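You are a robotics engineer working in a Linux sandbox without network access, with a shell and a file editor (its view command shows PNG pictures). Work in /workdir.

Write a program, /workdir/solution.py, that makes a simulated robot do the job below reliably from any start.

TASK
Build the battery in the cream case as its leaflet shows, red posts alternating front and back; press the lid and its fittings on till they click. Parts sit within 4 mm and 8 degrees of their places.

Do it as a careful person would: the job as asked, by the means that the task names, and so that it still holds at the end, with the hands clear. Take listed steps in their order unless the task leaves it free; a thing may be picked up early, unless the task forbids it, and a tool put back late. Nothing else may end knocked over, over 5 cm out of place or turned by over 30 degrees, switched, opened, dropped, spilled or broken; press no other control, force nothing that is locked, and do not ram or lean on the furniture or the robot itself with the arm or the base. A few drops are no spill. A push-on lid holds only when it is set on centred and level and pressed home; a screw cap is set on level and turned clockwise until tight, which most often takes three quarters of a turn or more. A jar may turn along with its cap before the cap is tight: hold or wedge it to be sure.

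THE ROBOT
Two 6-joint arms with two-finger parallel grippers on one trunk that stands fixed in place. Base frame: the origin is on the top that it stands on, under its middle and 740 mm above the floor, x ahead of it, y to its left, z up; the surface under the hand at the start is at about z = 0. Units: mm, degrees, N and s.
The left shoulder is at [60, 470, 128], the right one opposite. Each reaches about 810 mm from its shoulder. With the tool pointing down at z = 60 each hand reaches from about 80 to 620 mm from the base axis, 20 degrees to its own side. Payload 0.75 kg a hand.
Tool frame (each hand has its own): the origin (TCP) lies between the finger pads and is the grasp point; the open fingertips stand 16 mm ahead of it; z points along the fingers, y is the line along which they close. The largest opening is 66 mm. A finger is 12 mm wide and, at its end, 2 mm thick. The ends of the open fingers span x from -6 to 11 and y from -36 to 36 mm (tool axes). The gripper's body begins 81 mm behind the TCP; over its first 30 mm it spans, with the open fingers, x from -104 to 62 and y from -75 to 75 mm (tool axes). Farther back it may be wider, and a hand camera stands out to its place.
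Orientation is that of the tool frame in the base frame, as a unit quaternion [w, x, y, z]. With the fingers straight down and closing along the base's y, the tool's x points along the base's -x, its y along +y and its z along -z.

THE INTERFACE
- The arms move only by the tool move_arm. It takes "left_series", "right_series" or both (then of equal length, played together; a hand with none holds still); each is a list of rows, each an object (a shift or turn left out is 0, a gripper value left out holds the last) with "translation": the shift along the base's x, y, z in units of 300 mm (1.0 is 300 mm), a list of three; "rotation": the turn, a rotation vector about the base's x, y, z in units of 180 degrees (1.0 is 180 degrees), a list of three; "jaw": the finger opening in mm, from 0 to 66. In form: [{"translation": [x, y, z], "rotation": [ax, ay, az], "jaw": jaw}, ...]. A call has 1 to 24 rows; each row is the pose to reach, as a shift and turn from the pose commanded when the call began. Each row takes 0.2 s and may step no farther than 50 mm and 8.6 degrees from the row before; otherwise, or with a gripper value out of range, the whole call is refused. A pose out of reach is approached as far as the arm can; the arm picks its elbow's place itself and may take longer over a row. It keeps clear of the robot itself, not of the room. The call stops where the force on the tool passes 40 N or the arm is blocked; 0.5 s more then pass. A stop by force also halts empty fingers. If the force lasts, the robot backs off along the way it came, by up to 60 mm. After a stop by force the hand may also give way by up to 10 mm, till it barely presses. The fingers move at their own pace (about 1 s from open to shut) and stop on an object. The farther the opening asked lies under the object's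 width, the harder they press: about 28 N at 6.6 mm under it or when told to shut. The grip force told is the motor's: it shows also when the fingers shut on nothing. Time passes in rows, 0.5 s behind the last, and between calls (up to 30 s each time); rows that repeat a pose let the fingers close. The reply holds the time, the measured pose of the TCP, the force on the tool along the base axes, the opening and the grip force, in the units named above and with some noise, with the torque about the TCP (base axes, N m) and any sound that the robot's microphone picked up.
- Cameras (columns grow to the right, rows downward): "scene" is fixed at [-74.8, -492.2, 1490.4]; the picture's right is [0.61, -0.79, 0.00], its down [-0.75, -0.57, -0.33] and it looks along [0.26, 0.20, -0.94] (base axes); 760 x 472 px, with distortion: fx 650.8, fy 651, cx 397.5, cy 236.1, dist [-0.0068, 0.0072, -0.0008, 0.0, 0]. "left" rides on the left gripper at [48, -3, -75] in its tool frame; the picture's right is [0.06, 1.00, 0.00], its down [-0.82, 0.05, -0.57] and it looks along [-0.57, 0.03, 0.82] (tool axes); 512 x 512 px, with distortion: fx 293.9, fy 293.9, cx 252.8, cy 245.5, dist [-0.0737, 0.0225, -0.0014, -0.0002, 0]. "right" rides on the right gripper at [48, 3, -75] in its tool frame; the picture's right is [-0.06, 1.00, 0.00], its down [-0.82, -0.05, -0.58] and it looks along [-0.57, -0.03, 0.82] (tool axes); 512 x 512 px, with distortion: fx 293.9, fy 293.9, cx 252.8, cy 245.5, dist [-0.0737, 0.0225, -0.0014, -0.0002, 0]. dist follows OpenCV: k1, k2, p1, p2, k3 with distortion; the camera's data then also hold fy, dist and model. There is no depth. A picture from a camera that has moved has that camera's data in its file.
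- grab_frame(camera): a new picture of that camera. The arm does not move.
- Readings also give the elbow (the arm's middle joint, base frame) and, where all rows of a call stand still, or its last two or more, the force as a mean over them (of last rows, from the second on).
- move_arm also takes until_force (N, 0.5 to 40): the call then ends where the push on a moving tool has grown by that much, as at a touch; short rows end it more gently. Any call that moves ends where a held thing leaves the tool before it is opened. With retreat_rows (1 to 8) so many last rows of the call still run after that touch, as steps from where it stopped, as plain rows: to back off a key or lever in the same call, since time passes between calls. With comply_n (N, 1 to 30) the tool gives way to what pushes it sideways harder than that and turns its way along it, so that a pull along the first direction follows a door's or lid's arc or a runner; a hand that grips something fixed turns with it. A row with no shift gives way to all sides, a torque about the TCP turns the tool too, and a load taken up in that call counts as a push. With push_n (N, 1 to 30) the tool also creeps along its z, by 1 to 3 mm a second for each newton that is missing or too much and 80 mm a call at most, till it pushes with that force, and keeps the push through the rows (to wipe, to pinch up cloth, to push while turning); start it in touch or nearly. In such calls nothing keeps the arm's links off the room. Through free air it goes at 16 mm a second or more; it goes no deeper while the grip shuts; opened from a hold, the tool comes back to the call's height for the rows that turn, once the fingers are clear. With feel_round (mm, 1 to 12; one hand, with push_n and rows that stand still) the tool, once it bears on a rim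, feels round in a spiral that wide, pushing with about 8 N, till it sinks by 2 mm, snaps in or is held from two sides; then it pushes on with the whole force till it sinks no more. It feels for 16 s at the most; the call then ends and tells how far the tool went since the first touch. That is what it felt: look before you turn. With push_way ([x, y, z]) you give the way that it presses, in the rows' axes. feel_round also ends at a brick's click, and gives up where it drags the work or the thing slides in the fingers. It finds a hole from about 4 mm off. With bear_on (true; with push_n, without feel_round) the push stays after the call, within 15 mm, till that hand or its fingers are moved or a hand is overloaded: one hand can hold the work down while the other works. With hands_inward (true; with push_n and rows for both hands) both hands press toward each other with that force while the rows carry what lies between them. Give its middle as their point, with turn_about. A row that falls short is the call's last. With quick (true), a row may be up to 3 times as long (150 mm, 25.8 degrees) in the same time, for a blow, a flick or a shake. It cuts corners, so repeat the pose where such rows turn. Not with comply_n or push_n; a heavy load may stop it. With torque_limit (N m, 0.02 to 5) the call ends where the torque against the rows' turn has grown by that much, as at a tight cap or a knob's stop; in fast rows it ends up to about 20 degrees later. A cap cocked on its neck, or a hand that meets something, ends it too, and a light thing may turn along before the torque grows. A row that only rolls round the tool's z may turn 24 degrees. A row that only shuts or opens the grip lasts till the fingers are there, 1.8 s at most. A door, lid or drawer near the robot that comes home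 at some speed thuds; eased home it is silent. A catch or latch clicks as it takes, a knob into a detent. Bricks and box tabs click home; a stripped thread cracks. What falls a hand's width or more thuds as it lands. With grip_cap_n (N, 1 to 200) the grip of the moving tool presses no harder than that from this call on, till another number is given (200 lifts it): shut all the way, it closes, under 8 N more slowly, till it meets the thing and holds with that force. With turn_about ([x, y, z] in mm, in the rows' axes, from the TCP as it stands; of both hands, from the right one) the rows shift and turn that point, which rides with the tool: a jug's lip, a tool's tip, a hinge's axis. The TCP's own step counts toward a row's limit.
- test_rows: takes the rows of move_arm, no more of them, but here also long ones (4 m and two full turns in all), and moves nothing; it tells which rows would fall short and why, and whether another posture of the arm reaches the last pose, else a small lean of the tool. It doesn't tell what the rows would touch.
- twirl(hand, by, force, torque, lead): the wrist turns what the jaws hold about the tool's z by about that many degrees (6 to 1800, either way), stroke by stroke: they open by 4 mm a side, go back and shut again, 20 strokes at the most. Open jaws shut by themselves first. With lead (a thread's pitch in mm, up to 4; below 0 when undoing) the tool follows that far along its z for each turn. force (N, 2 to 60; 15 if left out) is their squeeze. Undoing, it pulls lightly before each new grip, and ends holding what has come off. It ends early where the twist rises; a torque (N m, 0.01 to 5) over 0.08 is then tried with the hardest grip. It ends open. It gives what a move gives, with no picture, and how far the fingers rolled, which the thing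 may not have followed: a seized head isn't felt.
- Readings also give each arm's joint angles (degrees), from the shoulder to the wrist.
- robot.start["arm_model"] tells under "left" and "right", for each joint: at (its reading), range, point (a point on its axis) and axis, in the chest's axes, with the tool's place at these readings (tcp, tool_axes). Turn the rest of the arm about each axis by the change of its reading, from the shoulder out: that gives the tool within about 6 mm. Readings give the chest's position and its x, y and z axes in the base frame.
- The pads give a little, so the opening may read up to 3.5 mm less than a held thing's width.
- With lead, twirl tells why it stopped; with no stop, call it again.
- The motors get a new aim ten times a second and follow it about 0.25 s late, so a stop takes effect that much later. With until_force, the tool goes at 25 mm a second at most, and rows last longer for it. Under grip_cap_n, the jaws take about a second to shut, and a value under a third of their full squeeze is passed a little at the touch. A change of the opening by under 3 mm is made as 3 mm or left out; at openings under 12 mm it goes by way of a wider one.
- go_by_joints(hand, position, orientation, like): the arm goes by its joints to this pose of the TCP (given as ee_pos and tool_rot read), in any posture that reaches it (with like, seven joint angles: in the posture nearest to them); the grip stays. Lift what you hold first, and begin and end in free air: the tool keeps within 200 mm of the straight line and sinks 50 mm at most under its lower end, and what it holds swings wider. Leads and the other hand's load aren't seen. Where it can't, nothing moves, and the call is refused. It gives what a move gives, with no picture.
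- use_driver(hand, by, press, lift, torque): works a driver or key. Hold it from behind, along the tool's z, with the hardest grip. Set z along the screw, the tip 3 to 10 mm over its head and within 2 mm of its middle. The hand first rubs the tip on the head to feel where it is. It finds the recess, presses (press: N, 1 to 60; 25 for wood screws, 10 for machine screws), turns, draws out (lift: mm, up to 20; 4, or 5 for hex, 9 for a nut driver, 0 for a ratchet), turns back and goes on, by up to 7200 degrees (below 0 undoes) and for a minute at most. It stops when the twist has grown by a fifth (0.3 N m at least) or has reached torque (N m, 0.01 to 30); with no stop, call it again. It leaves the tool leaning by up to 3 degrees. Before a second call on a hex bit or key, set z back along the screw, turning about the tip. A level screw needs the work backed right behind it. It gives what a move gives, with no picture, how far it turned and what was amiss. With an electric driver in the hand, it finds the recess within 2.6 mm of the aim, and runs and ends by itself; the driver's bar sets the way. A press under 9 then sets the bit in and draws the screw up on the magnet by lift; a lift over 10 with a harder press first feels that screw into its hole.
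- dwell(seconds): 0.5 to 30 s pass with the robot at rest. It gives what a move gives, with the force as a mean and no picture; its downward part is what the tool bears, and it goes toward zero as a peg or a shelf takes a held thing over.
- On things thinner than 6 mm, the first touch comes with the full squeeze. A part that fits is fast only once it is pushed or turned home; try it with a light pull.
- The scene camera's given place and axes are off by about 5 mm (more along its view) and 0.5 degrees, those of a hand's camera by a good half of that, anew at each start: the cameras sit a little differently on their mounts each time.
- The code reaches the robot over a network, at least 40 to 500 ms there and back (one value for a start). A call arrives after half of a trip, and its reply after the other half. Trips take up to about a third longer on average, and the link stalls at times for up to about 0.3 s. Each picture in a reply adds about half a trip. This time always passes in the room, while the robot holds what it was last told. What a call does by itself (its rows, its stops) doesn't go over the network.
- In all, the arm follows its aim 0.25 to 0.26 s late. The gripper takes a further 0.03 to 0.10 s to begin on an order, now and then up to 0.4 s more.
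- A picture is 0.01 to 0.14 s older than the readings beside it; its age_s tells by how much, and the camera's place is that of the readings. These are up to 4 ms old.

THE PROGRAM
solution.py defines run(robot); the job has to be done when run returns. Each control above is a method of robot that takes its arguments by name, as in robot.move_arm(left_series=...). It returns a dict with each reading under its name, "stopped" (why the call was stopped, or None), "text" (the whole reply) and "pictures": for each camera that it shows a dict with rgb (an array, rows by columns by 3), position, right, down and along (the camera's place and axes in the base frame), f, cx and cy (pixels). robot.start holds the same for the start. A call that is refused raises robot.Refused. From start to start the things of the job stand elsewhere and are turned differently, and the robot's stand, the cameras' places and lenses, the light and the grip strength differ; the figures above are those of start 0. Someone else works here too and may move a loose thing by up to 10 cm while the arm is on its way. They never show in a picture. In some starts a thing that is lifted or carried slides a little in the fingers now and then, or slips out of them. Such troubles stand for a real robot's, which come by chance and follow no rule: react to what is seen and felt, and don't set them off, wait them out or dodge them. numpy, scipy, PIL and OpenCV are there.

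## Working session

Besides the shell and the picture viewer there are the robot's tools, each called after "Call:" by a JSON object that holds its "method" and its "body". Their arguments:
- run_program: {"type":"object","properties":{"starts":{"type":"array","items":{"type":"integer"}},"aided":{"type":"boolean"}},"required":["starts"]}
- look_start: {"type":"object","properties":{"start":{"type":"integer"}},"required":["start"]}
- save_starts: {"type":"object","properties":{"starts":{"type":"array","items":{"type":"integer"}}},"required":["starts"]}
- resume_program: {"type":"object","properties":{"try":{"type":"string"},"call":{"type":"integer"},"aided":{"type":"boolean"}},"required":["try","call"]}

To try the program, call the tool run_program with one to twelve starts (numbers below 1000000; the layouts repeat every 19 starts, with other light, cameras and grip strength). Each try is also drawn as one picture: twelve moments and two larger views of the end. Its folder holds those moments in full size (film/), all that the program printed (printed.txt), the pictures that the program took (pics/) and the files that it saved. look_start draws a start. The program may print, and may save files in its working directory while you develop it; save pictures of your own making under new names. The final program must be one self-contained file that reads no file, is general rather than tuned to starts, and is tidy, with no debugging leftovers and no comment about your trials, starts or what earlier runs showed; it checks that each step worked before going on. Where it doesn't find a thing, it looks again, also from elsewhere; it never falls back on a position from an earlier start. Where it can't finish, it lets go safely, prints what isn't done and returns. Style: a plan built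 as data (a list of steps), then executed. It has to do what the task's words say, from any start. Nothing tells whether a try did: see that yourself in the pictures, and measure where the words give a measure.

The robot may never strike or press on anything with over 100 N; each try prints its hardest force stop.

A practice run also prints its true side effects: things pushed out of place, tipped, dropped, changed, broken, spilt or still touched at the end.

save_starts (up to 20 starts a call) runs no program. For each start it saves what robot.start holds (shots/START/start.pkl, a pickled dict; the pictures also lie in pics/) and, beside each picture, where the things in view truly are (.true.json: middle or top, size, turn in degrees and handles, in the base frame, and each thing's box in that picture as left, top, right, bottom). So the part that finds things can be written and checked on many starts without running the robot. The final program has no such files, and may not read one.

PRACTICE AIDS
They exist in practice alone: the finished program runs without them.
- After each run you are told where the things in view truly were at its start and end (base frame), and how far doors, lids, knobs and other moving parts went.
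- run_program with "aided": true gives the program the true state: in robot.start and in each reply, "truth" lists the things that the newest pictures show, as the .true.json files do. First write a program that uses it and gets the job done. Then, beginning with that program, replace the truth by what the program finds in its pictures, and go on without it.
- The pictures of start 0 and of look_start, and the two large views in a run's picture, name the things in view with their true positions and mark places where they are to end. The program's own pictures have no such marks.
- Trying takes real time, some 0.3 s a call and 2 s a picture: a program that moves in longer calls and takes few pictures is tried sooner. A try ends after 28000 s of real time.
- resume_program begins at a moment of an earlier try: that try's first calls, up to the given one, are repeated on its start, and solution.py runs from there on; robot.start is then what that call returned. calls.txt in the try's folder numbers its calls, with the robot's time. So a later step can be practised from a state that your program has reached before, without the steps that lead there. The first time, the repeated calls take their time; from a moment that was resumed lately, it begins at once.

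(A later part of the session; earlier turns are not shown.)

Call:
{"method": "run_program", "body": {"starts": [87,62,64,66,67,69,71,76,77,78], "aided": true}}

```text
start 87: the program ran to its end; ended at 3563 s after 2919 calls; force stops 0; side effects: none; picture: runs/043_start87/film.png
truly, at the start (base frame, mm): empty battery case middle [295.0, -135.0, 46.0], turned 112.0 degrees; plate pack middle [192.0, -53.0, 52.0], turned 4.0 degrees; plate pack middle [214.0, 287.0, 19.0], turned 81.0 degrees; plate pack middle [91.0, 47.0, 56.0], turned 108.0 degrees; plate pack middle [457.0, 24.0, 52.0], turned 107.0 degrees; plate pack middle [229.0, 128.0, 60.0], turned 91.0 degrees; plate pack middle [436.0, 141.0, 52.0], turned 41.0 degrees; cell link middle [416.0, -429.0, 5.0], turned -104.0 degrees; cell link middle [361.0, -363.0, 5.0], turned 179.0 degrees; cell link middle [284.0, -413.0, 5.0], turned 127.0 degrees; cell link middle [230.0, -406.0, 5.0], turned -91.0 degrees; cell link middle [532.0, -311.0, 5.0], turned 18.0 degrees; terminal pillar middle [346.0, -313.0, 20.0], turned -180.0 degrees; terminal pillar middle [141.0, -273.0, 20.0], turned -116.0 degrees; blue battery lid middle [440.0, -106.0, 20.0], turned -89.0 degrees; yellow vent strip middle [231.0, -321.0, 10.0], turned -42.0 degrees
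truly, at the end (base frame, mm): empty battery case middle [296.0, -133.0, 46.0], turned 113.0 degrees; terminal pillar middle [289.0, -59.0, 113.0], turned -7.0 degrees; terminal pillar middle [345.0, -187.0, 113.0], turned 88.0 degrees; blue battery lid middle [296.0, -133.0, 108.0], turned 113.0 degrees; yellow vent strip middle [272.0, -98.0, 129.0], turned -67.0 degrees; yellow vent strip middle [304.0, -175.0, 129.0], turned 113.0 degrees; green charge eye middle [612.0, -276.0, 8.0], turned -98.0 degrees; red post cap middle [402.0, -360.0, 12.0], turned 39.0 degrees; refilled battery middle [298.0, 480.0, 58.0], turned -90.0 degrees; red terminal boot middle [343.0, 350.0, 15.0], turned -90.0 degrees; brass thumb nut middle [284.0, 350.0, 6.0], turned -90.0 degrees; black terminal boot middle [343.0, 294.0, 15.0], turned -90.0 degrees; terminal spacer middle [230.0, 350.0, 5.0], turned -90.0 degrees; brass thumb nut middle [284.0, 294.0, 6.0], turned -90.0 degrees; terminal spacer middle [235.0, 303.0, 5.0], turned -91.0 degrees; white vent filter middle [403.0, 322.0, 9.0], turned -90.0 degrees
The battery is built.

start 62: the program ran to its end; ended at 1612 s after 1323 calls; force stops 0; side effects: none; picture: runs/043_start62/film.png
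truly, at the start (base frame, mm): empty battery case middle [211.0, -153.0, 46.0], turned 172.0 degrees; plate pack middle [178.0, 197.0, 56.0], turned 92.0 degrees; plate pack middle [265.0, 122.0, 60.0], turned -90.0 degrees; plate pack middle [481.0, 125.0, 52.0], turned 150.0 degrees; plate pack middle [165.0, 119.0, 52.0], turned -152.0 degrees; plate pack middle [90.0, -47.0, 52.0], turned 4.0 degrees; plate pack middle [283.0, -24.0, 52.0], turned -159.0 degrees; cell link middle [418.0, -360.0, 5.0], turned 108.0 degrees; cell link middle [292.0, -323.0, 5.0], turned -134.0 degrees; cell link middle [121.0, -301.0, 5.0], turned 47.0 degrees; cell link middle [202.0, -302.0, 5.0], turned -174.0 degrees; cell link middle [181.0, -363.0, 5.0], turned 75.0 degrees; terminal pillar middle [362.0, -350.0, 20.0], turned 138.0 degrees; terminal pillar middle [415.0, -275.0, 20.0], turned 83.0 degrees; blue battery lid middle [382.0, -99.0, 20.0], turned -93.0 degrees; yellow vent strip middle [480.0, -258.0, 10.0], turned -89.0 degrees
truly, at the end (base frame, mm): empty battery case middle [211.0, -151.0, 46.0], turned 172.0 degrees; terminal pillar middle [284.0, -140.0, 113.0], turned -21.0 degrees; blue battery lid middle [211.0, -151.0, 108.0], turned 172.0 degrees; yellow vent strip middle [168.0, -154.0, 129.0], turned 172.0 degrees; yellow vent strip middle [252.0, -166.0, 129.0], turned 172.0 degrees; green charge eye middle [201.0, -124.0, 127.0], turned -177.0 degrees; red post cap middle [177.0, -220.0, 12.0], turned -87.0 degrees; black post cap middle [145.0, -120.0, 127.0], turned 60.0 degrees; refilled battery middle [298.0, 480.0, 58.0], turned -90.0 degrees; red terminal boot middle [343.0, 350.0, 15.0], turned -90.0 degrees; brass thumb nut middle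 [284.0, 350.0, 6.0], turned -90.0 degrees; terminal spacer middle [230.0, 350.0, 5.0], turned -90.0 degrees; black terminal boot middle [343.0, 294.0, 15.0], turned -90.0 degrees; brass thumb nut middle [284.0, 294.0, 6.0], turned -90.0 degrees; terminal spacer middle [230.0, 294.0, 5.0], turned -90.0 degrees; white vent filter middle [403.0, 322.0, 9.0], turned -90.0 degrees
The battery is built.

start 64: the program ran to its end; ended at 3489 s after 2151 calls; force stops 0; side effects: none; picture: runs/043_start64/film.png
truly, at the start (base frame, mm): empty battery case middle [273.0, -110.0, 46.0], turned -90.0 degrees; plate pack middle [140.0, -15.0, 52.0], turned 67.0 degrees; plate pack middle [98.0, 78.0, 52.0], turned -103.0 degrees; plate pack middle [188.0, -236.0, 52.0], turned -109.0 degrees; plate pack middle [458.0, 180.0, 52.0], turned 26.0 degrees; plate pack middle [123.0, 247.0, 52.0], turned 125.0 degrees; plate pack middle [355.0, -112.0, 52.0], turned 175.0 degrees; cell link middle [25.0, -336.0, 5.0], turned 40.0 degrees; cell link middle [133.0, -81.0, 5.0], turned -150.0 degrees; cell link middle [487.0, -331.0, 5.0], turned 123.0 degrees; cell link middle [397.0, -424.0, 5.0], turned 168.0 degrees; cell link middle [345.0, -371.0, 5.0], turned -133.0 degrees; terminal pillar middle [305.0, -438.0, 20.0], turned -120.0 degrees; terminal pillar middle [293.0, -280.0, 20.0], turned -165.0 degrees; blue battery lid middle [447.0, -106.0, 20.0], turned -89.0 degrees; yellow vent strip middle [189.0, -120.0, 10.0], turned 101.0 degrees
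truly, at the end (base frame, mm): empty battery case middle [277.0, -104.0, 46.0], turned -89.0 degrees; terminal pillar middle [256.0, -173.0, 113.0], turned -43.0 degrees; blue battery lid middle [277.0, -104.0, 108.0], turned -89.0 degrees; yellow vent strip middle [194.0, -114.0, 9.0], turned 107.0 degrees; yellow vent strip middle [588.0, -264.0, 10.0], turned 170.0 degrees; green charge eye middle [251.0, -119.0, 127.0], turned -70.0 degrees; red post cap middle [254.0, -35.0, 127.0], turned -167.0 degrees; black post cap middle [163.0, -345.0, 12.0], turned 40.0 degrees; refilled battery middle [298.0, 480.0, 58.0], turned -90.0 degrees; red terminal boot middle [343.0, 350.0, 15.0], turned -90.0 degrees; brass thumb nut middle [284.0, 350.0, 6.0], turned -90.0 degrees; black terminal boot middle [343.0, 294.0, 15.0], turned -90.0 degrees; terminal spacer middle [230.0, 350.0, 5.0], turned -90.0 degrees; brass thumb nut middle [284.0, 294.0, 6.0], turned -90.0 degrees; white vent filter middle [403.0, 322.0, 9.0], turned -90.0 degrees; terminal spacer middle [230.0, 294.0, 5.0], turned -90.0 degrees
The battery is built.

start 66: the program ran to its end; ended at 4913 s after 2974 calls; force stops 0; side effects: none; picture: runs/043_start66/film.png
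truly, at the start (base frame, mm): empty battery case middle [273.0, -110.0, 46.0], turned -90.0 degrees; plate pack middle [106.0, 186.0, 52.0], turned -139.0 degrees; plate pack middle [181.0, 112.0, 56.0], turned 102.0 degrees; plate pack middle [232.0, 242.0, 52.0], turned -80.0 degrees; plate pack middle [396.0, 249.0, 56.0], turned -179.0 degrees; plate pack middle [453.0, 170.0, 52.0], turned -174.0 degrees; plate pack middle [175.0, -56.0, 52.0], turned -47.0 degrees; cell link middle [371.0, -309.0, 5.0], turned -118.0 degrees; cell link middle [259.0, -420.0, 5.0], turned -89.0 degrees; cell link middle [449.0, -393.0, 5.0], turned 8.0 degrees; cell link middle [175.0, -405.0, 5.0], turned 32.0 degrees; cell link middle [231.0, -516.0, 5.0], turned 41.0 degrees; terminal pillar middle [449.0, -327.0, 20.0], turned 87.0 degrees; terminal pillar middle [200.0, -351.0, 20.0], turned 155.0 degrees; blue battery lid middle [411.0, -115.0, 20.0], turned 85.0 degrees; yellow vent strip middle [283.0, -267.0, 10.0], turned -136.0 degrees
truly, at the end (base frame, mm): 
The battery is built.

start 67: the program ran to its end; ended at 2010 s after 1430 calls; force stops 0; side effects: none; picture: runs/043_start67/film.png
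truly, at the start (base frame, mm): empty battery case middle [273.0, -110.0, 46.0], turned -90.0 degrees; plate pack middle [164.0, 249.0, 52.0], turned -96.0 degrees; plate pack middle [113.0, 180.0, 52.0], turned -159.0 degrees; plate pack middle [118.0, -257.0, 52.0], turned 111.0 degrees; plate pack middle [423.0, 256.0, 52.0], turned 107.0 degrees; plate pack middle [168.0, -53.0, 52.0], turned -93.0 degrees; plate pack middle [520.0, 169.0, 52.0], turned -108.0 degrees; cell link middle [213.0, -239.0, 5.0], turned -17.0 degrees; cell link middle [336.0, -401.0, 5.0], turned -152.0 degrees; cell link middle [475.0, -392.0, 5.0], turned 168.0 degrees; cell link middle [251.0, -301.0, 5.0], turned -158.0 degrees; cell link middle [351.0, -136.0, 5.0], turned -151.0 degrees; terminal pillar middle [403.0, -383.0, 20.0], turned 82.0 degrees; terminal pillar middle [155.0, -194.0, 20.0], turned -65.0 degrees; blue battery lid middle [439.0, -96.0, 20.0], turned -92.0 degrees; yellow vent strip middle [431.0, -289.0, 10.0], turned 87.0 degrees
truly, at the end (base frame, mm): empty battery case middle [274.0, -106.0, 46.0], turned -90.0 degrees; terminal pillar middle [251.0, -37.0, 113.0], turned 114.0 degrees; blue battery lid middle [274.0, -106.0, 108.0], turned -90.0 degrees; yellow vent strip middle [283.0, -64.0, 129.0], turned -90.0 degrees; yellow vent strip middle [283.0, -148.0, 129.0], turned -90.0 degrees; green charge eye middle [248.0, -120.0, 127.0], turned 153.0 degrees; red post cap middle [185.0, -570.0, 12.0], turned -94.0 degrees; black post cap middle [252.0, -176.0, 127.0], turned 169.0 degrees; refilled battery middle [298.0, 480.0, 58.0], turned -90.0 degrees; red terminal boot middle [343.0, 350.0, 15.0], turned -90.0 degrees; brass thumb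 nut middle [284.0, 350.0, 6.0], turned -90.0 degrees; terminal spacer middle [230.0, 350.0, 5.0], turned -90.0 degrees; black terminal boot middle [343.0, 294.0, 15.0], turned -90.0 degrees; brass thumb nut middle [284.0, 294.0, 6.0], turned -90.0 degrees; white vent filter middle [403.0, 322.0, 9.0], turned -90.0 degrees; terminal spacer middle [230.0, 294.0, 5.0], turned -90.0 degrees
The battery is built.

start 69: the program ran to its end; ended at 2066 s after 1820 calls; force stops 1, the hardest at 40 N; side effects: none; picture: runs/043_start69/film.png
truly, at the start (base frame, mm): empty battery case middle [263.0, -86.0, 46.0], turned -87.0 degrees; plate pack middle [130.0, 113.0, 52.0], turned -44.0 degrees; plate pack middle [265.0, 122.0, 60.0], turned -90.0 degrees; plate pack middle [147.0, 230.0, 52.0], turned -101.0 degrees; plate pack middle [482.0, 208.0, 52.0], turned -17.0 degrees; plate pack middle [472.0, 96.0, 52.0], turned 159.0 degrees; plate pack middle [139.0, -34.0, 52.0], turned -8.0 degrees; cell link middle [111.0, -217.0, 5.0], turned -113.0 degrees; cell link middle [243.0, -244.0, 5.0], turned -122.0 degrees; cell link middle [388.0, -340.0, 5.0], turned -61.0 degrees; cell link middle [348.0, -220.0, 5.0], turned -174.0 degrees; cell link middle [251.0, -382.0, 5.0], turned -113.0 degrees; terminal pillar middle [162.0, -242.0, 20.0], turned -125.0 degrees; terminal pillar middle [469.0, -376.0, 20.0], turned 151.0 degrees; blue battery lid middle [444.0, -206.0, 20.0], turned 83.0 degrees; yellow vent strip middle [117.0, -329.0, 10.0], turned 11.0 degrees
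truly, at the end (base frame, mm): empty battery case middle [264.0, -86.0, 46.0], turned -86.0 degrees; terminal pillar middle [237.0, -17.0, 113.0], turned 147.0 degrees; blue battery lid middle [264.0, -86.0, 108.0], turned -86.0 degrees; yellow vent strip middle [270.0, -43.0, 129.0], turned -86.0 degrees; yellow vent strip middle [276.0, -127.0, 129.0], turned -86.0 degrees; green charge eye middle [239.0, -101.0, 127.0], turned 104.0 degrees; red post cap middle [324.0, -71.0, 12.0], turned 156.0 degrees; black post cap middle [247.0, -157.0, 127.0], turned -96.0 degrees; refilled battery middle [298.0, 480.0, 58.0], turned -90.0 degrees; red terminal boot middle [343.0, 350.0, 15.0], turned -90.0 degrees; brass thumb nut middle [284.0, 350.0, 6.0], turned -90.0 degrees; terminal spacer middle [230.0, 350.0, 5.0], turned -90.0 degrees; black terminal boot middle [343.0, 294.0, 15.0], turned -90.0 degrees; brass thumb nut middle [284.0, 294.0, 6.0], turned -90.0 degrees; white vent filter middle [403.0, 322.0, 9.0], turned -90.0 degrees; terminal spacer middle [230.0, 294.0, 5.0], turned -90.0 degrees
The battery is built.

start 71: the program ran to its end; ended at 2934 s after 2363 calls; force stops 0; side effects: none; picture: runs/043_start71/film.png
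truly, at the start (base frame, mm): empty battery case middle [257.0, -99.0, 46.0], turned -93.0 degrees; plate pack middle [282.0, 201.0, 60.0], turned -88.0 degrees; plate pack middle [172.0, 82.0, 52.0], turned 95.0 degrees; plate pack middle [101.0, -72.0, 52.0], turned 121.0 degrees; plate pack middle [159.0, 272.0, 52.0], turned 175.0 degrees; plate pack middle [124.0, 172.0, 52.0], turned 166.0 degrees; plate pack middle [434.0, 11.0, 52.0], turned -86.0 degrees; cell link middle [363.0, -438.0, 5.0], turned -72.0 degrees; cell link middle [439.0, -251.0, 5.0], turned -56.0 degrees; cell link middle [249.0, -454.0, 5.0], turned -48.0 degrees; cell link middle [455.0, -392.0, 5.0], turned -134.0 degrees; cell link middle [370.0, -286.0, 5.0], turned -87.0 degrees; terminal pillar middle [352.0, -103.0, 20.0], turned -125.0 degrees; terminal pillar middle [221.0, -393.0, 20.0], turned -169.0 degrees; blue battery lid middle [433.0, -110.0, 20.0], turned -90.0 degrees; yellow vent strip middle [106.0, -174.0, 10.0], turned 163.0 degrees
truly, at the end (base frame, mm): empty battery case middle [268.0, -99.0, 46.0], turned -86.0 degrees; terminal pillar middle [241.0, -30.0, 113.0], turned 48.0 degrees; blue battery lid middle [268.0, -99.0, 108.0], turned -86.0 degrees; yellow vent strip middle [279.0, -140.0, 129.0], turned 93.0 degrees; yellow vent strip middle [274.0, -56.0, 129.0], turned -87.0 degrees; green charge eye middle [243.0, -114.0, 127.0], turned 173.0 degrees; red post cap middle [248.0, -72.0, 127.0], turned 173.0 degrees; black post cap middle [250.0, -170.0, 127.0], turned -146.0 degrees; refilled battery middle [298.0, 480.0, 58.0], turned -90.0 degrees; red terminal boot middle [343.0, 350.0, 15.0], turned -90.0 degrees; brass thumb nut middle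 [284.0, 350.0, 6.0], turned -90.0 degrees; terminal spacer middle [230.0, 350.0, 5.0], turned -90.0 degrees; black terminal boot middle [343.0, 294.0, 15.0], turned -90.0 degrees; brass thumb nut middle [284.0, 294.0, 6.0], turned -90.0 degrees; terminal spacer middle [230.0, 294.0, 5.0], turned -90.0 degrees; white vent filter middle [403.0, 322.0, 9.0], turned -90.0 degrees
The battery is built.

start 76: the program ran to its end; ended at 2574 s after 2178 calls; force stops 0; side effects: none; picture: runs/043_start76/film.png
truly, at the start (base frame, mm): empty battery case middle [275.0, -175.0, 46.0], turned 134.0 degrees; plate pack middle [135.0, 11.0, 52.0], turned 6.0 degrees; plate pack middle [123.0, -147.0, 52.0], turned -129.0 degrees; plate pack middle [478.0, 116.0, 52.0], turned -80.0 degrees; plate pack middle [389.0, 160.0, 52.0], turned 165.0 degrees; plate pack middle [187.0, 138.0, 52.0], turned 1.0 degrees; plate pack middle [480.0, -10.0, 52.0], turned -16.0 degrees; cell link middle [95.0, -219.0, 5.0], turned 26.0 degrees; cell link middle [418.0, -360.0, 5.0], turned -117.0 degrees; cell link middle [312.0, -440.0, 5.0], turned 144.0 degrees; cell link middle [221.0, -627.0, 5.0], turned -164.0 degrees; cell link middle [321.0, -567.0, 5.0], turned -22.0 degrees; terminal pillar middle [529.0, -457.0, 20.0], turned 108.0 degrees; terminal pillar middle [239.0, -439.0, 20.0], turned 45.0 degrees; blue battery lid middle [436.0, -189.0, 20.0], turned -85.0 degrees; yellow vent strip middle [241.0, -344.0, 10.0], turned 80.0 degrees
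truly, at the end (base frame, mm): 
The battery is built.

start 77: the program ran to its end; ended at 2364 s after 1776 calls; force stops 0; side effects: none; picture: runs/043_start77/film.png
truly, at the start (base frame, mm): empty battery case middle [303.0, -92.0, 46.0], turned -88.0 degrees; plate pack middle [269.0, 170.0, 60.0], turned -87.0 degrees; plate pack middle [477.0, 61.0, 52.0], turned 176.0 degrees; plate pack middle [131.0, -44.0, 52.0], turned -66.0 degrees; plate pack middle [194.0, 285.0, 52.0], turned 21.0 degrees; plate pack middle [98.0, 188.0, 52.0], turned -84.0 degrees; plate pack middle [66.0, 80.0, 52.0], turned -119.0 degrees; cell link middle [406.0, -257.0, 5.0], turned 60.0 degrees; cell link middle [539.0, -408.0, 5.0], turned 94.0 degrees; cell link middle [235.0, -404.0, 5.0], turned 83.0 degrees; cell link middle [338.0, -435.0, 5.0], turned 134.0 degrees; cell link middle [333.0, -356.0, 5.0], turned -28.0 degrees; terminal pillar middle [54.0, -198.0, 20.0], turned -62.0 degrees; terminal pillar middle [281.0, -514.0, 20.0], turned -72.0 degrees; blue battery lid middle [435.0, -103.0, 20.0], turned -82.0 degrees; yellow vent strip middle [20.0, -282.0, 10.0], turned -38.0 degrees
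truly, at the end (base frame, mm): empty battery case middle [304.0, -92.0, 46.0], turned -87.0 degrees; terminal pillar middle [279.0, -22.0, 113.0], turned 49.0 degrees; blue battery lid middle [304.0, -92.0, 108.0], turned -88.0 degrees; yellow vent strip middle [192.0, 16.0, 10.0], turned 149.0 degrees; yellow vent strip middle [311.0, -49.0, 129.0], turned 92.0 degrees; green charge eye middle [278.0, -107.0, 127.0], turned -154.0 degrees; red post cap middle [535.0, -582.0, 12.0], turned 163.0 degrees; black post cap middle [284.0, -162.0, 127.0], turned 100.0 degrees; refilled battery middle [298.0, 480.0, 58.0], turned -90.0 degrees; red terminal boot middle [343.0, 350.0, 15.0], turned -90.0 degrees; brass thumb nut middle [284.0, 350.0, 6.0], turned -90.0 degrees; terminal spacer middle [230.0, 350.0, 5.0], turned -90.0 degrees; brass thumb nut middle [284.0, 294.0, 6.0], turned -90.0 degrees; white vent filter middle [403.0, 322.0, 9.0], turned -90.0 degrees; terminal spacer middle [230.0, 294.0, 5.0], turned -90.0 degrees; leaflet middle [582.0, 480.0, 133.0], turned -90.0 degrees
The battery is built.

start 78: the program ran to its end; ended at 2541 s after 1676 calls; force stops 1, the hardest at 40 N; side effects: none; picture: runs/043_start78/film.png
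truly, at the start (base frame, mm): empty battery case middle [274.0, -79.0, 46.0], turned 137.0 degrees; plate pack middle [132.0, 77.0, 52.0], turned 140.0 degrees; plate pack middle [272.0, 255.0, 52.0], turned 140.0 degrees; plate pack middle [54.0, 158.0, 52.0], turned -177.0 degrees; plate pack middle [467.0, 61.0, 52.0], turned -29.0 degrees; plate pack middle [481.0, 201.0, 52.0], turned 144.0 degrees; plate pack middle [371.0, 60.0, 60.0], turned -90.0 degrees; cell link middle [372.0, -487.0, 5.0], turned -91.0 degrees; cell link middle [298.0, -352.0, 5.0], turned 45.0 degrees; cell link middle [466.0, -336.0, 5.0], turned 139.0 degrees; cell link middle [367.0, -302.0, 5.0], turned -3.0 degrees; cell link middle [169.0, -278.0, 5.0], turned -91.0 degrees; terminal pillar middle [253.0, -292.0, 20.0], turned -137.0 degrees; terminal pillar middle [369.0, -248.0, 20.0], turned 94.0 degrees; blue battery lid middle [445.0, -119.0, 20.0], turned -90.0 degrees; yellow vent strip middle [303.0, -226.0, 10.0], turned -172.0 degrees
truly, at the end (base frame, mm): empty battery case middle [269.0, -47.0, 50.0], turned 145.0 degrees; plate pack middle [414.0, -127.0, 29.0], turned -16.0 degrees; plate pack middle [232.0, -24.0, 61.0], turned 145.0 degrees; plate pack middle [301.0, -72.0, 61.0], turned -35.0 degrees; plate pack middle [279.0, -56.0, 61.0], turned 145.0 degrees; plate pack middle [256.0, -41.0, 61.0], turned -35.0 degrees; plate pack middle [210.0, -7.0, 61.0], turned -35.0 degrees; cell link middle [205.0, -38.0, 99.0], turned -37.0 degrees; cell link middle [252.0, -71.0, 99.0], turned 145.0 degrees; cell link middle [254.0, -17.0, 104.0], turned 145.0 degrees; cell link middle [299.0, -50.0, 104.0], turned 145.0 degrees; cell link middle [296.0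, -103.0, 98.0], turned -41.0 degrees; blue battery lid middle [491.0, -125.0, 20.0], turned -91.0 degrees; yellow vent strip middle [303.0, -226.0, 10.0], turned -172.0 degrees; yellow vent strip middle [96.0, -306.0, 10.0], turned -35.0 degrees; green charge eye middle [508.0, -388.0, 10.0], turned -7.0 degrees
Stopped: no lid can be gripped where it lies. Not done: lid, charge eye, vent strip at the + end, vent strip at the - end, red cap, black cap.
```

```bash
cd /workdir/dev; ls; ls /workdir; ls /workdir/runs 2>/dev/null | tail -30; cat n.sh; cat m4.py
```

```text
__pycache__
arm.py
build.py
crop.py
dims.py
e1.py
e100.py
e101.py
e102.py
e103.py
e104.py
e2.py
e3.py
e4.py
e5.py
e81.py
e82.py
e83.py
e84.py
e85.py
e86.py
e87.py
e88.py
e9.py
e90.py
e91.py
e92.py
e93.py
e94.py
ed.py
exp1.py
exp2.py
exp3.py
f1.py
f2.py
f3.py
f4.py
f5.py
f6.py
g1.py
g2.pkl
g2.py
g3.py
g4.py
g5.pkl
g5.py
g6.py
g7.py
g8.py
g9.py
geo.py
gt.py
h1.py
h10.py
h11.py
h12.py
h13.py
h14.py
h15.py
h16.py
h17.py
h2.py
h3.py
h4.py
h5.py
h6.py
h7.py
h8.py
h9.py
i1.py
i2.py
j1.py
j2.py
j3.py
j4.py
j5.py
k1.py
k2.py
k3.py
k4.py
k5.py
k6.py
k7.py
kin.py
lab.py
lint.py
m1.py
m2.py
m3.py
m4.py
m5.py
mc.py
mont.py
n.sh
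parts
parts_v19
parts_v25
parts_v28
parts_v30
parts_v37
parts_v40
parts_v41
pr1.py
pr2.py
q1.py
q10.py
q11.py
q2.py
q3.py
q4.py
q5.py
q6.py
q7.py
q8.py
q9.py
r1.py
r10.py
r2.py
r3.py
r4.py
r5.py
r6.py
r7.py
r8.py
r9.py
rec.py
show.py
st.py
t1.py
t2.py
tr.py
util.py
vis.py
wrap.py
zoom.py
dev
final.py
pics
runs
shots
solution.py
start0
040_start52
040_start54
040_start56
040_start61
040_start63
040_start80
041_start83
041_start99
042_start57
042_start58
042_start59
042_start60
042_start65
042_start70
042_start73
042_start74
042_start75
042_start82
042_start87
042_start91
043_start62
043_start64
043_start66
043_start67
043_start69
043_start71
043_start76
043_start77
043_start78
043_start87
awk -v a=$2 -v b=$3 '$1>=a && $1<=b' /workdir/runs/$1/notes.txt | grep -v "${4:-find\|base}" | sed 's/  */ /g' | cut -c1-150
"""m4.py RUNNO: troubles, stops, sounds, moved bystanders"""
from rec import load
import glob,sys,numpy as np,collections
for r in sorted(glob.glob('/workdir/runs/%s_*'%sys.argv[1])):
    L=load(r+'/log.pkl'); N=open(r+'/notes.txt').read().splitlines()
    S=collections.defaultdict(list)
    for i,(n,k,x) in enumerate(L):
        if x.get('heard'): S[x['heard']].append(i)
    print('==',r.split('/')[-1],N[-1].split()[-1],'cpu',{k:len(v) if k=='snap' else v for k,v in S.items()},'relays',sum('relay' in l for l in N),'push',sum('push' in l for l in N),'sunk',sum('sunk' in l for l in N),'lowered',sum('lowered' in l for l in N))
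    for l in N:
        if 'TROUBLE' in l or 'Error' in l: print('  ',l[:140])
    for i,(n,k,x) in enumerate(L):
        h='left' if 'left_series' in k else 'right'
        if x.get('stopped'): print('   stop',i,x['stopped'][8:75],[round(v) for v in x[h+'_ee_pos']],[round(v) for v in x[h+'_joint angles']])
    first={}
    for i,(n,k,x) in enumerate(L):
        for t in x.get('truth') or []:
            if any(w in t['name'] for w in ('boot','nut','spacer','leaflet','rack','valve','refilled','tray')) and 'middle' in t:
                P=first.setdefault(t['name'],[])
                if all(np.linalg.norm(np.subtract(t['middle'],p))>2.5 for p in P):
                    P.append(t['middle'])
                    if i>140: print('   moved?',i,t['name'],t['middle'])
```

```bash
cd /workdir/dev; cat parts/p9*
```

```text
# ---------------------------------------------------------------- the job

HOVER = 5.5


class Step:
    """One part to fit: its seat on the case or lid, how far it slides in, its play there, and how far above that
    it is lined up. One that clicks rests a little above its seat before, and has spots on its top to press."""

    def __init__(self, name, kind, on, seat, depth, play, rests=0., press_at=(), hover=HOVER):
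        self.name, self.kind, self.on, self.seat = name, kind, on, seat
        self.depth, self.play, self.rests, self.press_at, self.hover = depth, play, rests, press_at, hover


PLAN = (
    [Step('pack in cell %d' % (i + 1), 'pack', 'case', place(CELL_X[i], 0, 5, 180 * (i % 2)), 87, 1.1) for i in (0, 2, 4, 1, 3, 5)]
    + [Step('link from cell %d to %d' % (i + 1, i + 2), 'link', 'case', place(CELL_X[i] + 14, POST_Y * (-1) ** i, 93), 16, 1.6)
       for i in (0, 2, 4, 1, 3)]
    + [Step('pillar on cell %d' % (i + 1), 'pillar', 'case', place(CELL_X[i], -POST_Y, 93), 16, 1.6) for i in (0, 5)]
    + [Step('lid', 'lid', 'case', place(0, 0, 88), 4, 1.1, 1.3, [(x, 5, 39) for x in (0, -56, 56)], hover=32),
       Step('charge eye', 'eye', 'lid', place(14, -26, 29), 8, 1., 5.7, [(0, 0, 20)])]
    + [Step('vent strip at the %s end' % end, 'strip', 'lid', place(x, 9, 31), 8, 1., 1.5, [(x, 0, 20) for x in (0, -26, 26)])
       for end, x in (('+', -42), ('-', 42))]
    + [Step(kind, kind, 'lid', place(x, -POST_Y, 27), 20, 1.2, 3, [(0, 0, 23)]) for kind, x in (('red cap', -70), ('black cap', 70))]
)


class NoPlan(Trouble):
    """There is no way to go on with things as they are known."""


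class Fitter(Scout):
    """Carries out the steps of the plan."""

    def __init__(self, bench):
        super().__init__(bench)
        self.clicked = []

    def see_base(self, base, view):
        """Finds the case or the lid anew in a picture that shows only a part of it. True where it was found."""
        others = self.bench.neighbours(base.T, [view], base)
        fit = refine([view], base.shape, base.T, spread((1.2, 1.2, .5), (.15, .15, .4)), others)
        if fit.count > 25 and fit.score < .62:
            wider = locate([view], base.shape, base.T, spread((5, 5, .5), (.15, .15, 2.5)), others, good=.65)
            fit = wider if wider.score > fit.score + .05 else fit
        note('  base %.2f %d' % (fit.score, fit.count), tw(inv(base.T) @ fit.T))
        if fit.count > 25 and fit.score > .45:
            self.bench.put(self.bench.case, fit.T @ inv(base.seat) if base.on else fit.T)
            return fit.count > (30 if fit.score > .7 else 60)
        return False

    def fetch(self, step):
        """Takes a part for this step into the right hand, if need be after moving it or its neighbour to a better spot."""
        for _ in range(6):
            self.bench.ground()
            parts = sorted((part for part in self.bench.loose(step.kind) if not part.lost),
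                           key=lambda part: len(part.tried) + np.linalg.norm(part.middle - SHOULDER['right']) / 500)
            if not parts:
                raise NoPlan('no %s is to be found' % step.kind)
            for part in parts:
                plan = self.plan_for_seat(part, step)
                if plan:
                    note('  direct', tw(part.T), round(plan.cost, 1), round(tilt_of(plan.hold)))
                    return self.pick(part, plan)
            planners = self.plan_relay, self.plan_turning, self.plan_tow, self.plan_push, self.plan_clearing
            remedy = next(filter(None, (planner(part, step) for planner in planners for part in parts)), None)
            if remedy is None:
                break
            remedy()
        for part in parts:
            self.bench.lose(part)
        raise NoPlan('no %s can be gripped where it lies' % step.kind)

    def bring(self, arm, step, again):
        """Carries the held part over its seat. Where it hides all of what it goes on, or did not go in before,
        looks at both from beside the case."""
        base, part = self.bench.base(step), self.held
        seatings = self.seatings(arm, part, self.in_hand, arm.width, step)
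        if not seatings:
            raise Trouble('the %s cannot be seated as it is held' % part.kind)
        seat = seatings[0][1]

        def above(aside=0):
            T = shifted(base.T @ place(y=aside) @ seat @ inv(self.in_hand), z=step.depth + 25)
            return self.raised(arm, T, self.travel_height(part.kind, self.in_hand))
        beside = [aside for aside in (115, -115) if np.isfinite(self.stance(arm, above(aside), arm.width, self.bench.obstacles(part)))]
        for aside in beside + [0] if again or step.kind == 'lid' else [0] + beside:
            self.travel(arm, above(aside))
            view = arm.look(2)
            self.see_held(arm, view, *(1.5, 2, 0) * bool(aside and again))
            if self.see_base(base, view):
                if aside:
                    self.travel(arm, above())
                return seat
        self.bench.lose(self.bench.case)
        raise Trouble('the case is not where it was')

    def height(self, arm, step, seat):
        """How far the held part is above its seat."""
        return (inv(self.bench.base(step).T @ seat) @ arm.tool @ self.in_hand)[2, 3]

    def line_up(self, arm, step, seat, gap):
        """Brings the held part to that gap above the mouth of its seat, by what the camera shows of both."""
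        base, kind = self.bench.base(step), KINDS[step.kind]
        for attempt in range(8):
            view = arm.look(2)
            f1 = self.see_held(arm, view)
            self.see_base(base, view)
            mouth = base.T @ shifted(seat, z=step.depth)
            note('  see %.2f' % f1.score, tw(inv(mouth) @ self.held.T))
            if arm.reply['right_wrist_force'][2] > 25:
                raise Trouble('something is in the way of the %s' % step.kind)
            if arm.correct(mouth @ inv(self.in_hand), self.in_hand[:3, 3], gap, step.play * (.55 + .06 * attempt),
                           5 if kind.round else .8 * abs(kind.points[:, :2]).max(), gap == step.hover):
                return

    def enter(self, arm, step, seat):
        """Lines the held part up above its seat and lets it in. False where it lands on a rim."""
        if not arm.line(shifted(self.bench.base(step).T @ seat @ inv(self.in_hand), z=step.depth + step.hover + 1.5), 15):
            raise Trouble('something is in the way of the %s' % step.kind)
        for gap in sorted({step.hover, HOVER}, reverse=True):
            self.line_up(arm, step, seat, gap)
        for mm in (6.5 + min(self.height(arm, step, seat) - step.depth, 9), 4):
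            arm.sink(self.in_hand[:3, 3], mm)
            self.check_held()
            note('  sunk %.1f' % (step.depth - self.height(arm, step, seat)), arm.reply['right_wrist_force'])
            if step.depth - self.height(arm, step, seat) > min(3.5, step.depth / 6):
                return True
        return False

    def lower(self, arm, step, seat):
        """Lets the part down into its seat. True where it got there, or as near as it does before it clicks."""
        base = self.bench.base(step)
        for slack in (2.2, 5.5):
            arm.line(shifted(base.T @ seat @ inv(self.in_hand), z=-2), 12, free=False)
            f1 = self.see_held(arm, arm.look(2), 1.5, 1.5)
            note('  lowered %.2f' % f1.score, tw(inv(base.T @ seat) @ self.held.T), arm.reply['right_wrist_force'], arm.reply['stopped'])
            if self.height(arm, step, seat) < step.rests + slack:
                return True
        return False

    def insert(self, arm, step):
        """Brings the held part into its seat and presses it if it is to click; where it sticks, tries a little aside."""
        clicks = arm.clicks
        for attempt, aside in enumerate(((0, 0), (0, 0), (1, 0), (-1, 0), (0, 1), (0, -1))):
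            seat = self.held.seat = self.bring(arm, step, attempt > 0)
            if self.enter(arm, step, shifted(seat, *np.multiply(aside, step.play))) and self.lower(arm, step, seat):
                if step.press_at and arm.clicks <= clicks:
                    arm.press(self.in_hand[:3, 3])
                if not step.press_at or self.height(arm, step, seat) < step.rests + 1.2:
                    return
            if step.press_at and arm.clicks > clicks:
                return
            self.rise(arm, step.depth + step.hover + 15)
        raise Trouble('the %s does not go in' % step.kind)

    def press_with_fingertips(self, arm, part, step):
        """Presses a fitting home from above with the shut fingers."""
        obstacles, clicks = self.bench.obstacles(part), arm.clicks
        for spot in step.press_at:
            point = apply(part.T, spot)
            tools = [pose(R, point - R @ TIPS) for R in (pointing(yaw_of(part.T) + yaw, lean) for yaw in range(0, 360, 90) for lean in (0, 12, -12))]
            costs = [self.stance(arm, T, 0, obstacles) + (tilt_of(T) - 180) ** 2 / 400 + .1 * abs(arm.model.joints(T)[5] - arm.q[5]) for T in tools]
            if arm.clicks <= clicks and np.isfinite(min(costs)):
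                T = tools[np.argmin(costs)]
                self.travel(arm, self.raised(arm, T, self.travel_height()), 0)
                arm.line(shifted(T, z=step.rests + 6), 15)
                arm.settle(shifted(T, z=step.rests + 6), TIPS)
                arm.line(shifted(T, z=step.rests - 1), 6, free=False)
                arm.press(TIPS)
                self.rise(arm)

    def inspect(self, arm, part, widely=False):
        """Looks, from here and if need be from elsewhere, where the case has got to, and how the part sits on it."""
        bench, kind, views = self.bench, KINDS[part.kind], []
        tools = [self.viewpoint(arm, apply(part.T, 2 * kind.middle), 215, pointing(yaw, lean)) for yaw in range(-180, 180, 30) for lean in (-15, 0, 15)]
        tools = sorted((T for T in tools if T is not None), key=lambda T: abs(arm.model.joints(T) - arm.q).max())
        for view in self.looks(arm, tools[:1] + tools[5::6][:2]):
            views.append(view)
            found = self.see_base(bench.lid if bench.lid.on else bench.case, view)
            doubt = spread((1.2, 1.2, 1.5), (.7, .7, .01 if kind.round else 1.5))
            fit = locate(views, part.shape, part.T, doubt * (1 + 3 * widely), bench.neighbours(part.T, views, part), searches=2 * widely)
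            note('  inspect %.2f %d' % (fit.score, fit.count), tw(inv(part.T) @ fit.T))
            if found and fit.score > .42:
                break
        if not views:
            raise Trouble('the %s cannot be looked at' % part.kind)
        return fit

    def fit(self, step):
        """Fits one part, and checks it by eye and, if it is to click, by ear."""
        bench, arm, base = self.bench, self.bench.right, self.bench.base(step)
        self.fetch(step)
        part, clicks, doubt = self.held, arm.clicks, None
        part.seat = None
        try:
            self.insert(arm, step)
            self.release(arm, min(arm.width + 9, 62))
        except Slipped as error:
            if part.seat is None or np.hypot(*(part.T - base.T @ part.seat)[:2, 3]) > 10:
                raise
            doubt = error
            self.rise(arm)
        part.on = base
        bench.put(base, base.T)
        try:
            seen = self.inspect(arm, part).score > (.36 if doubt else .26)
            if step.press_at and arm.clicks <= clicks and (seen or not doubt):
                self.press_with_fingertips(arm, part, step)
                fit = self.inspect(arm, part, arm.clicks <= clicks)
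                seen, part.T = fit.score > .4, fit.T if arm.clicks <= clicks else part.T
        except (Trouble, arm.robot.Refused):
            seen = not doubt
        if not (arm.clicks > clicks if step.press_at else seen):
            part.on, part.lost = None, not seen
            raise doubt or Trouble('the %s does not sit home' % step.kind)
        self.clicked += [(part, step)] * bool(step.press_at)

    def secure(self):
        """Where a catch was heard to let go again, presses each fitting once more. True where all are home."""
        arm = self.bench.right
        for part, step in self.clicked:
            if arm.clicks + self.bench.left.clicks < len(self.clicked):
                self.press_with_fingertips(arm, part, step)
        return arm.clicks + self.bench.left.clicks >= len(self.clicked)

    def recover(self, afresh):
        """Frees the hands and finds what has gone astray; afresh, it looks over the whole bench."""
        if self.held:
            self.put_back()
        for arm in (self.bench.right, self.bench.left):
            self.rise(arm)
        if afresh:
            self.look_round()
        self.find_lost()

    def carry_out(self, step):
        troubles = []
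        while len(troubles) < 10 and sum(isinstance(trouble, NoPlan) for trouble in troubles) < 3:
            try:
                if troubles:
                    self.recover(isinstance(troubles[-1], NoPlan))
                return self.fit(step)
            except (Trouble, self.bench.right.robot.Refused) as error:
                troubles.append(error)
                note('TROUBLE', step.name, error)
        raise Trouble(troubles[-1])

    def clear_hands(self):
        for action in [self.put_back] * bool(self.held) + [lambda: self.park(self.bench.right), lambda: self.park(self.bench.left)]:
            try:
                action()
            except (Trouble, self.bench.right.robot.Refused) as error:
                print('While clearing the hands:', error)


def run(robot):
    fitter, steps = Fitter(Bench(robot, [step.kind for step in PLAN])), list(PLAN)
    try:
        fitter.prepare()
        fitter.find_lost()
        while steps:
            fitter.carry_out(steps[0])
            steps.pop(0)
        print('The battery is built.' if fitter.secure() else 'Not done: a fitting has come loose again.')
    except (Trouble, robot.Refused) as error:
        print('Stopped: %s. Not done: %s.' % (error, ', '.join(step.name for step in steps) or 'pressing a loose fitting home'))
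    fitter.clear_hands()
```

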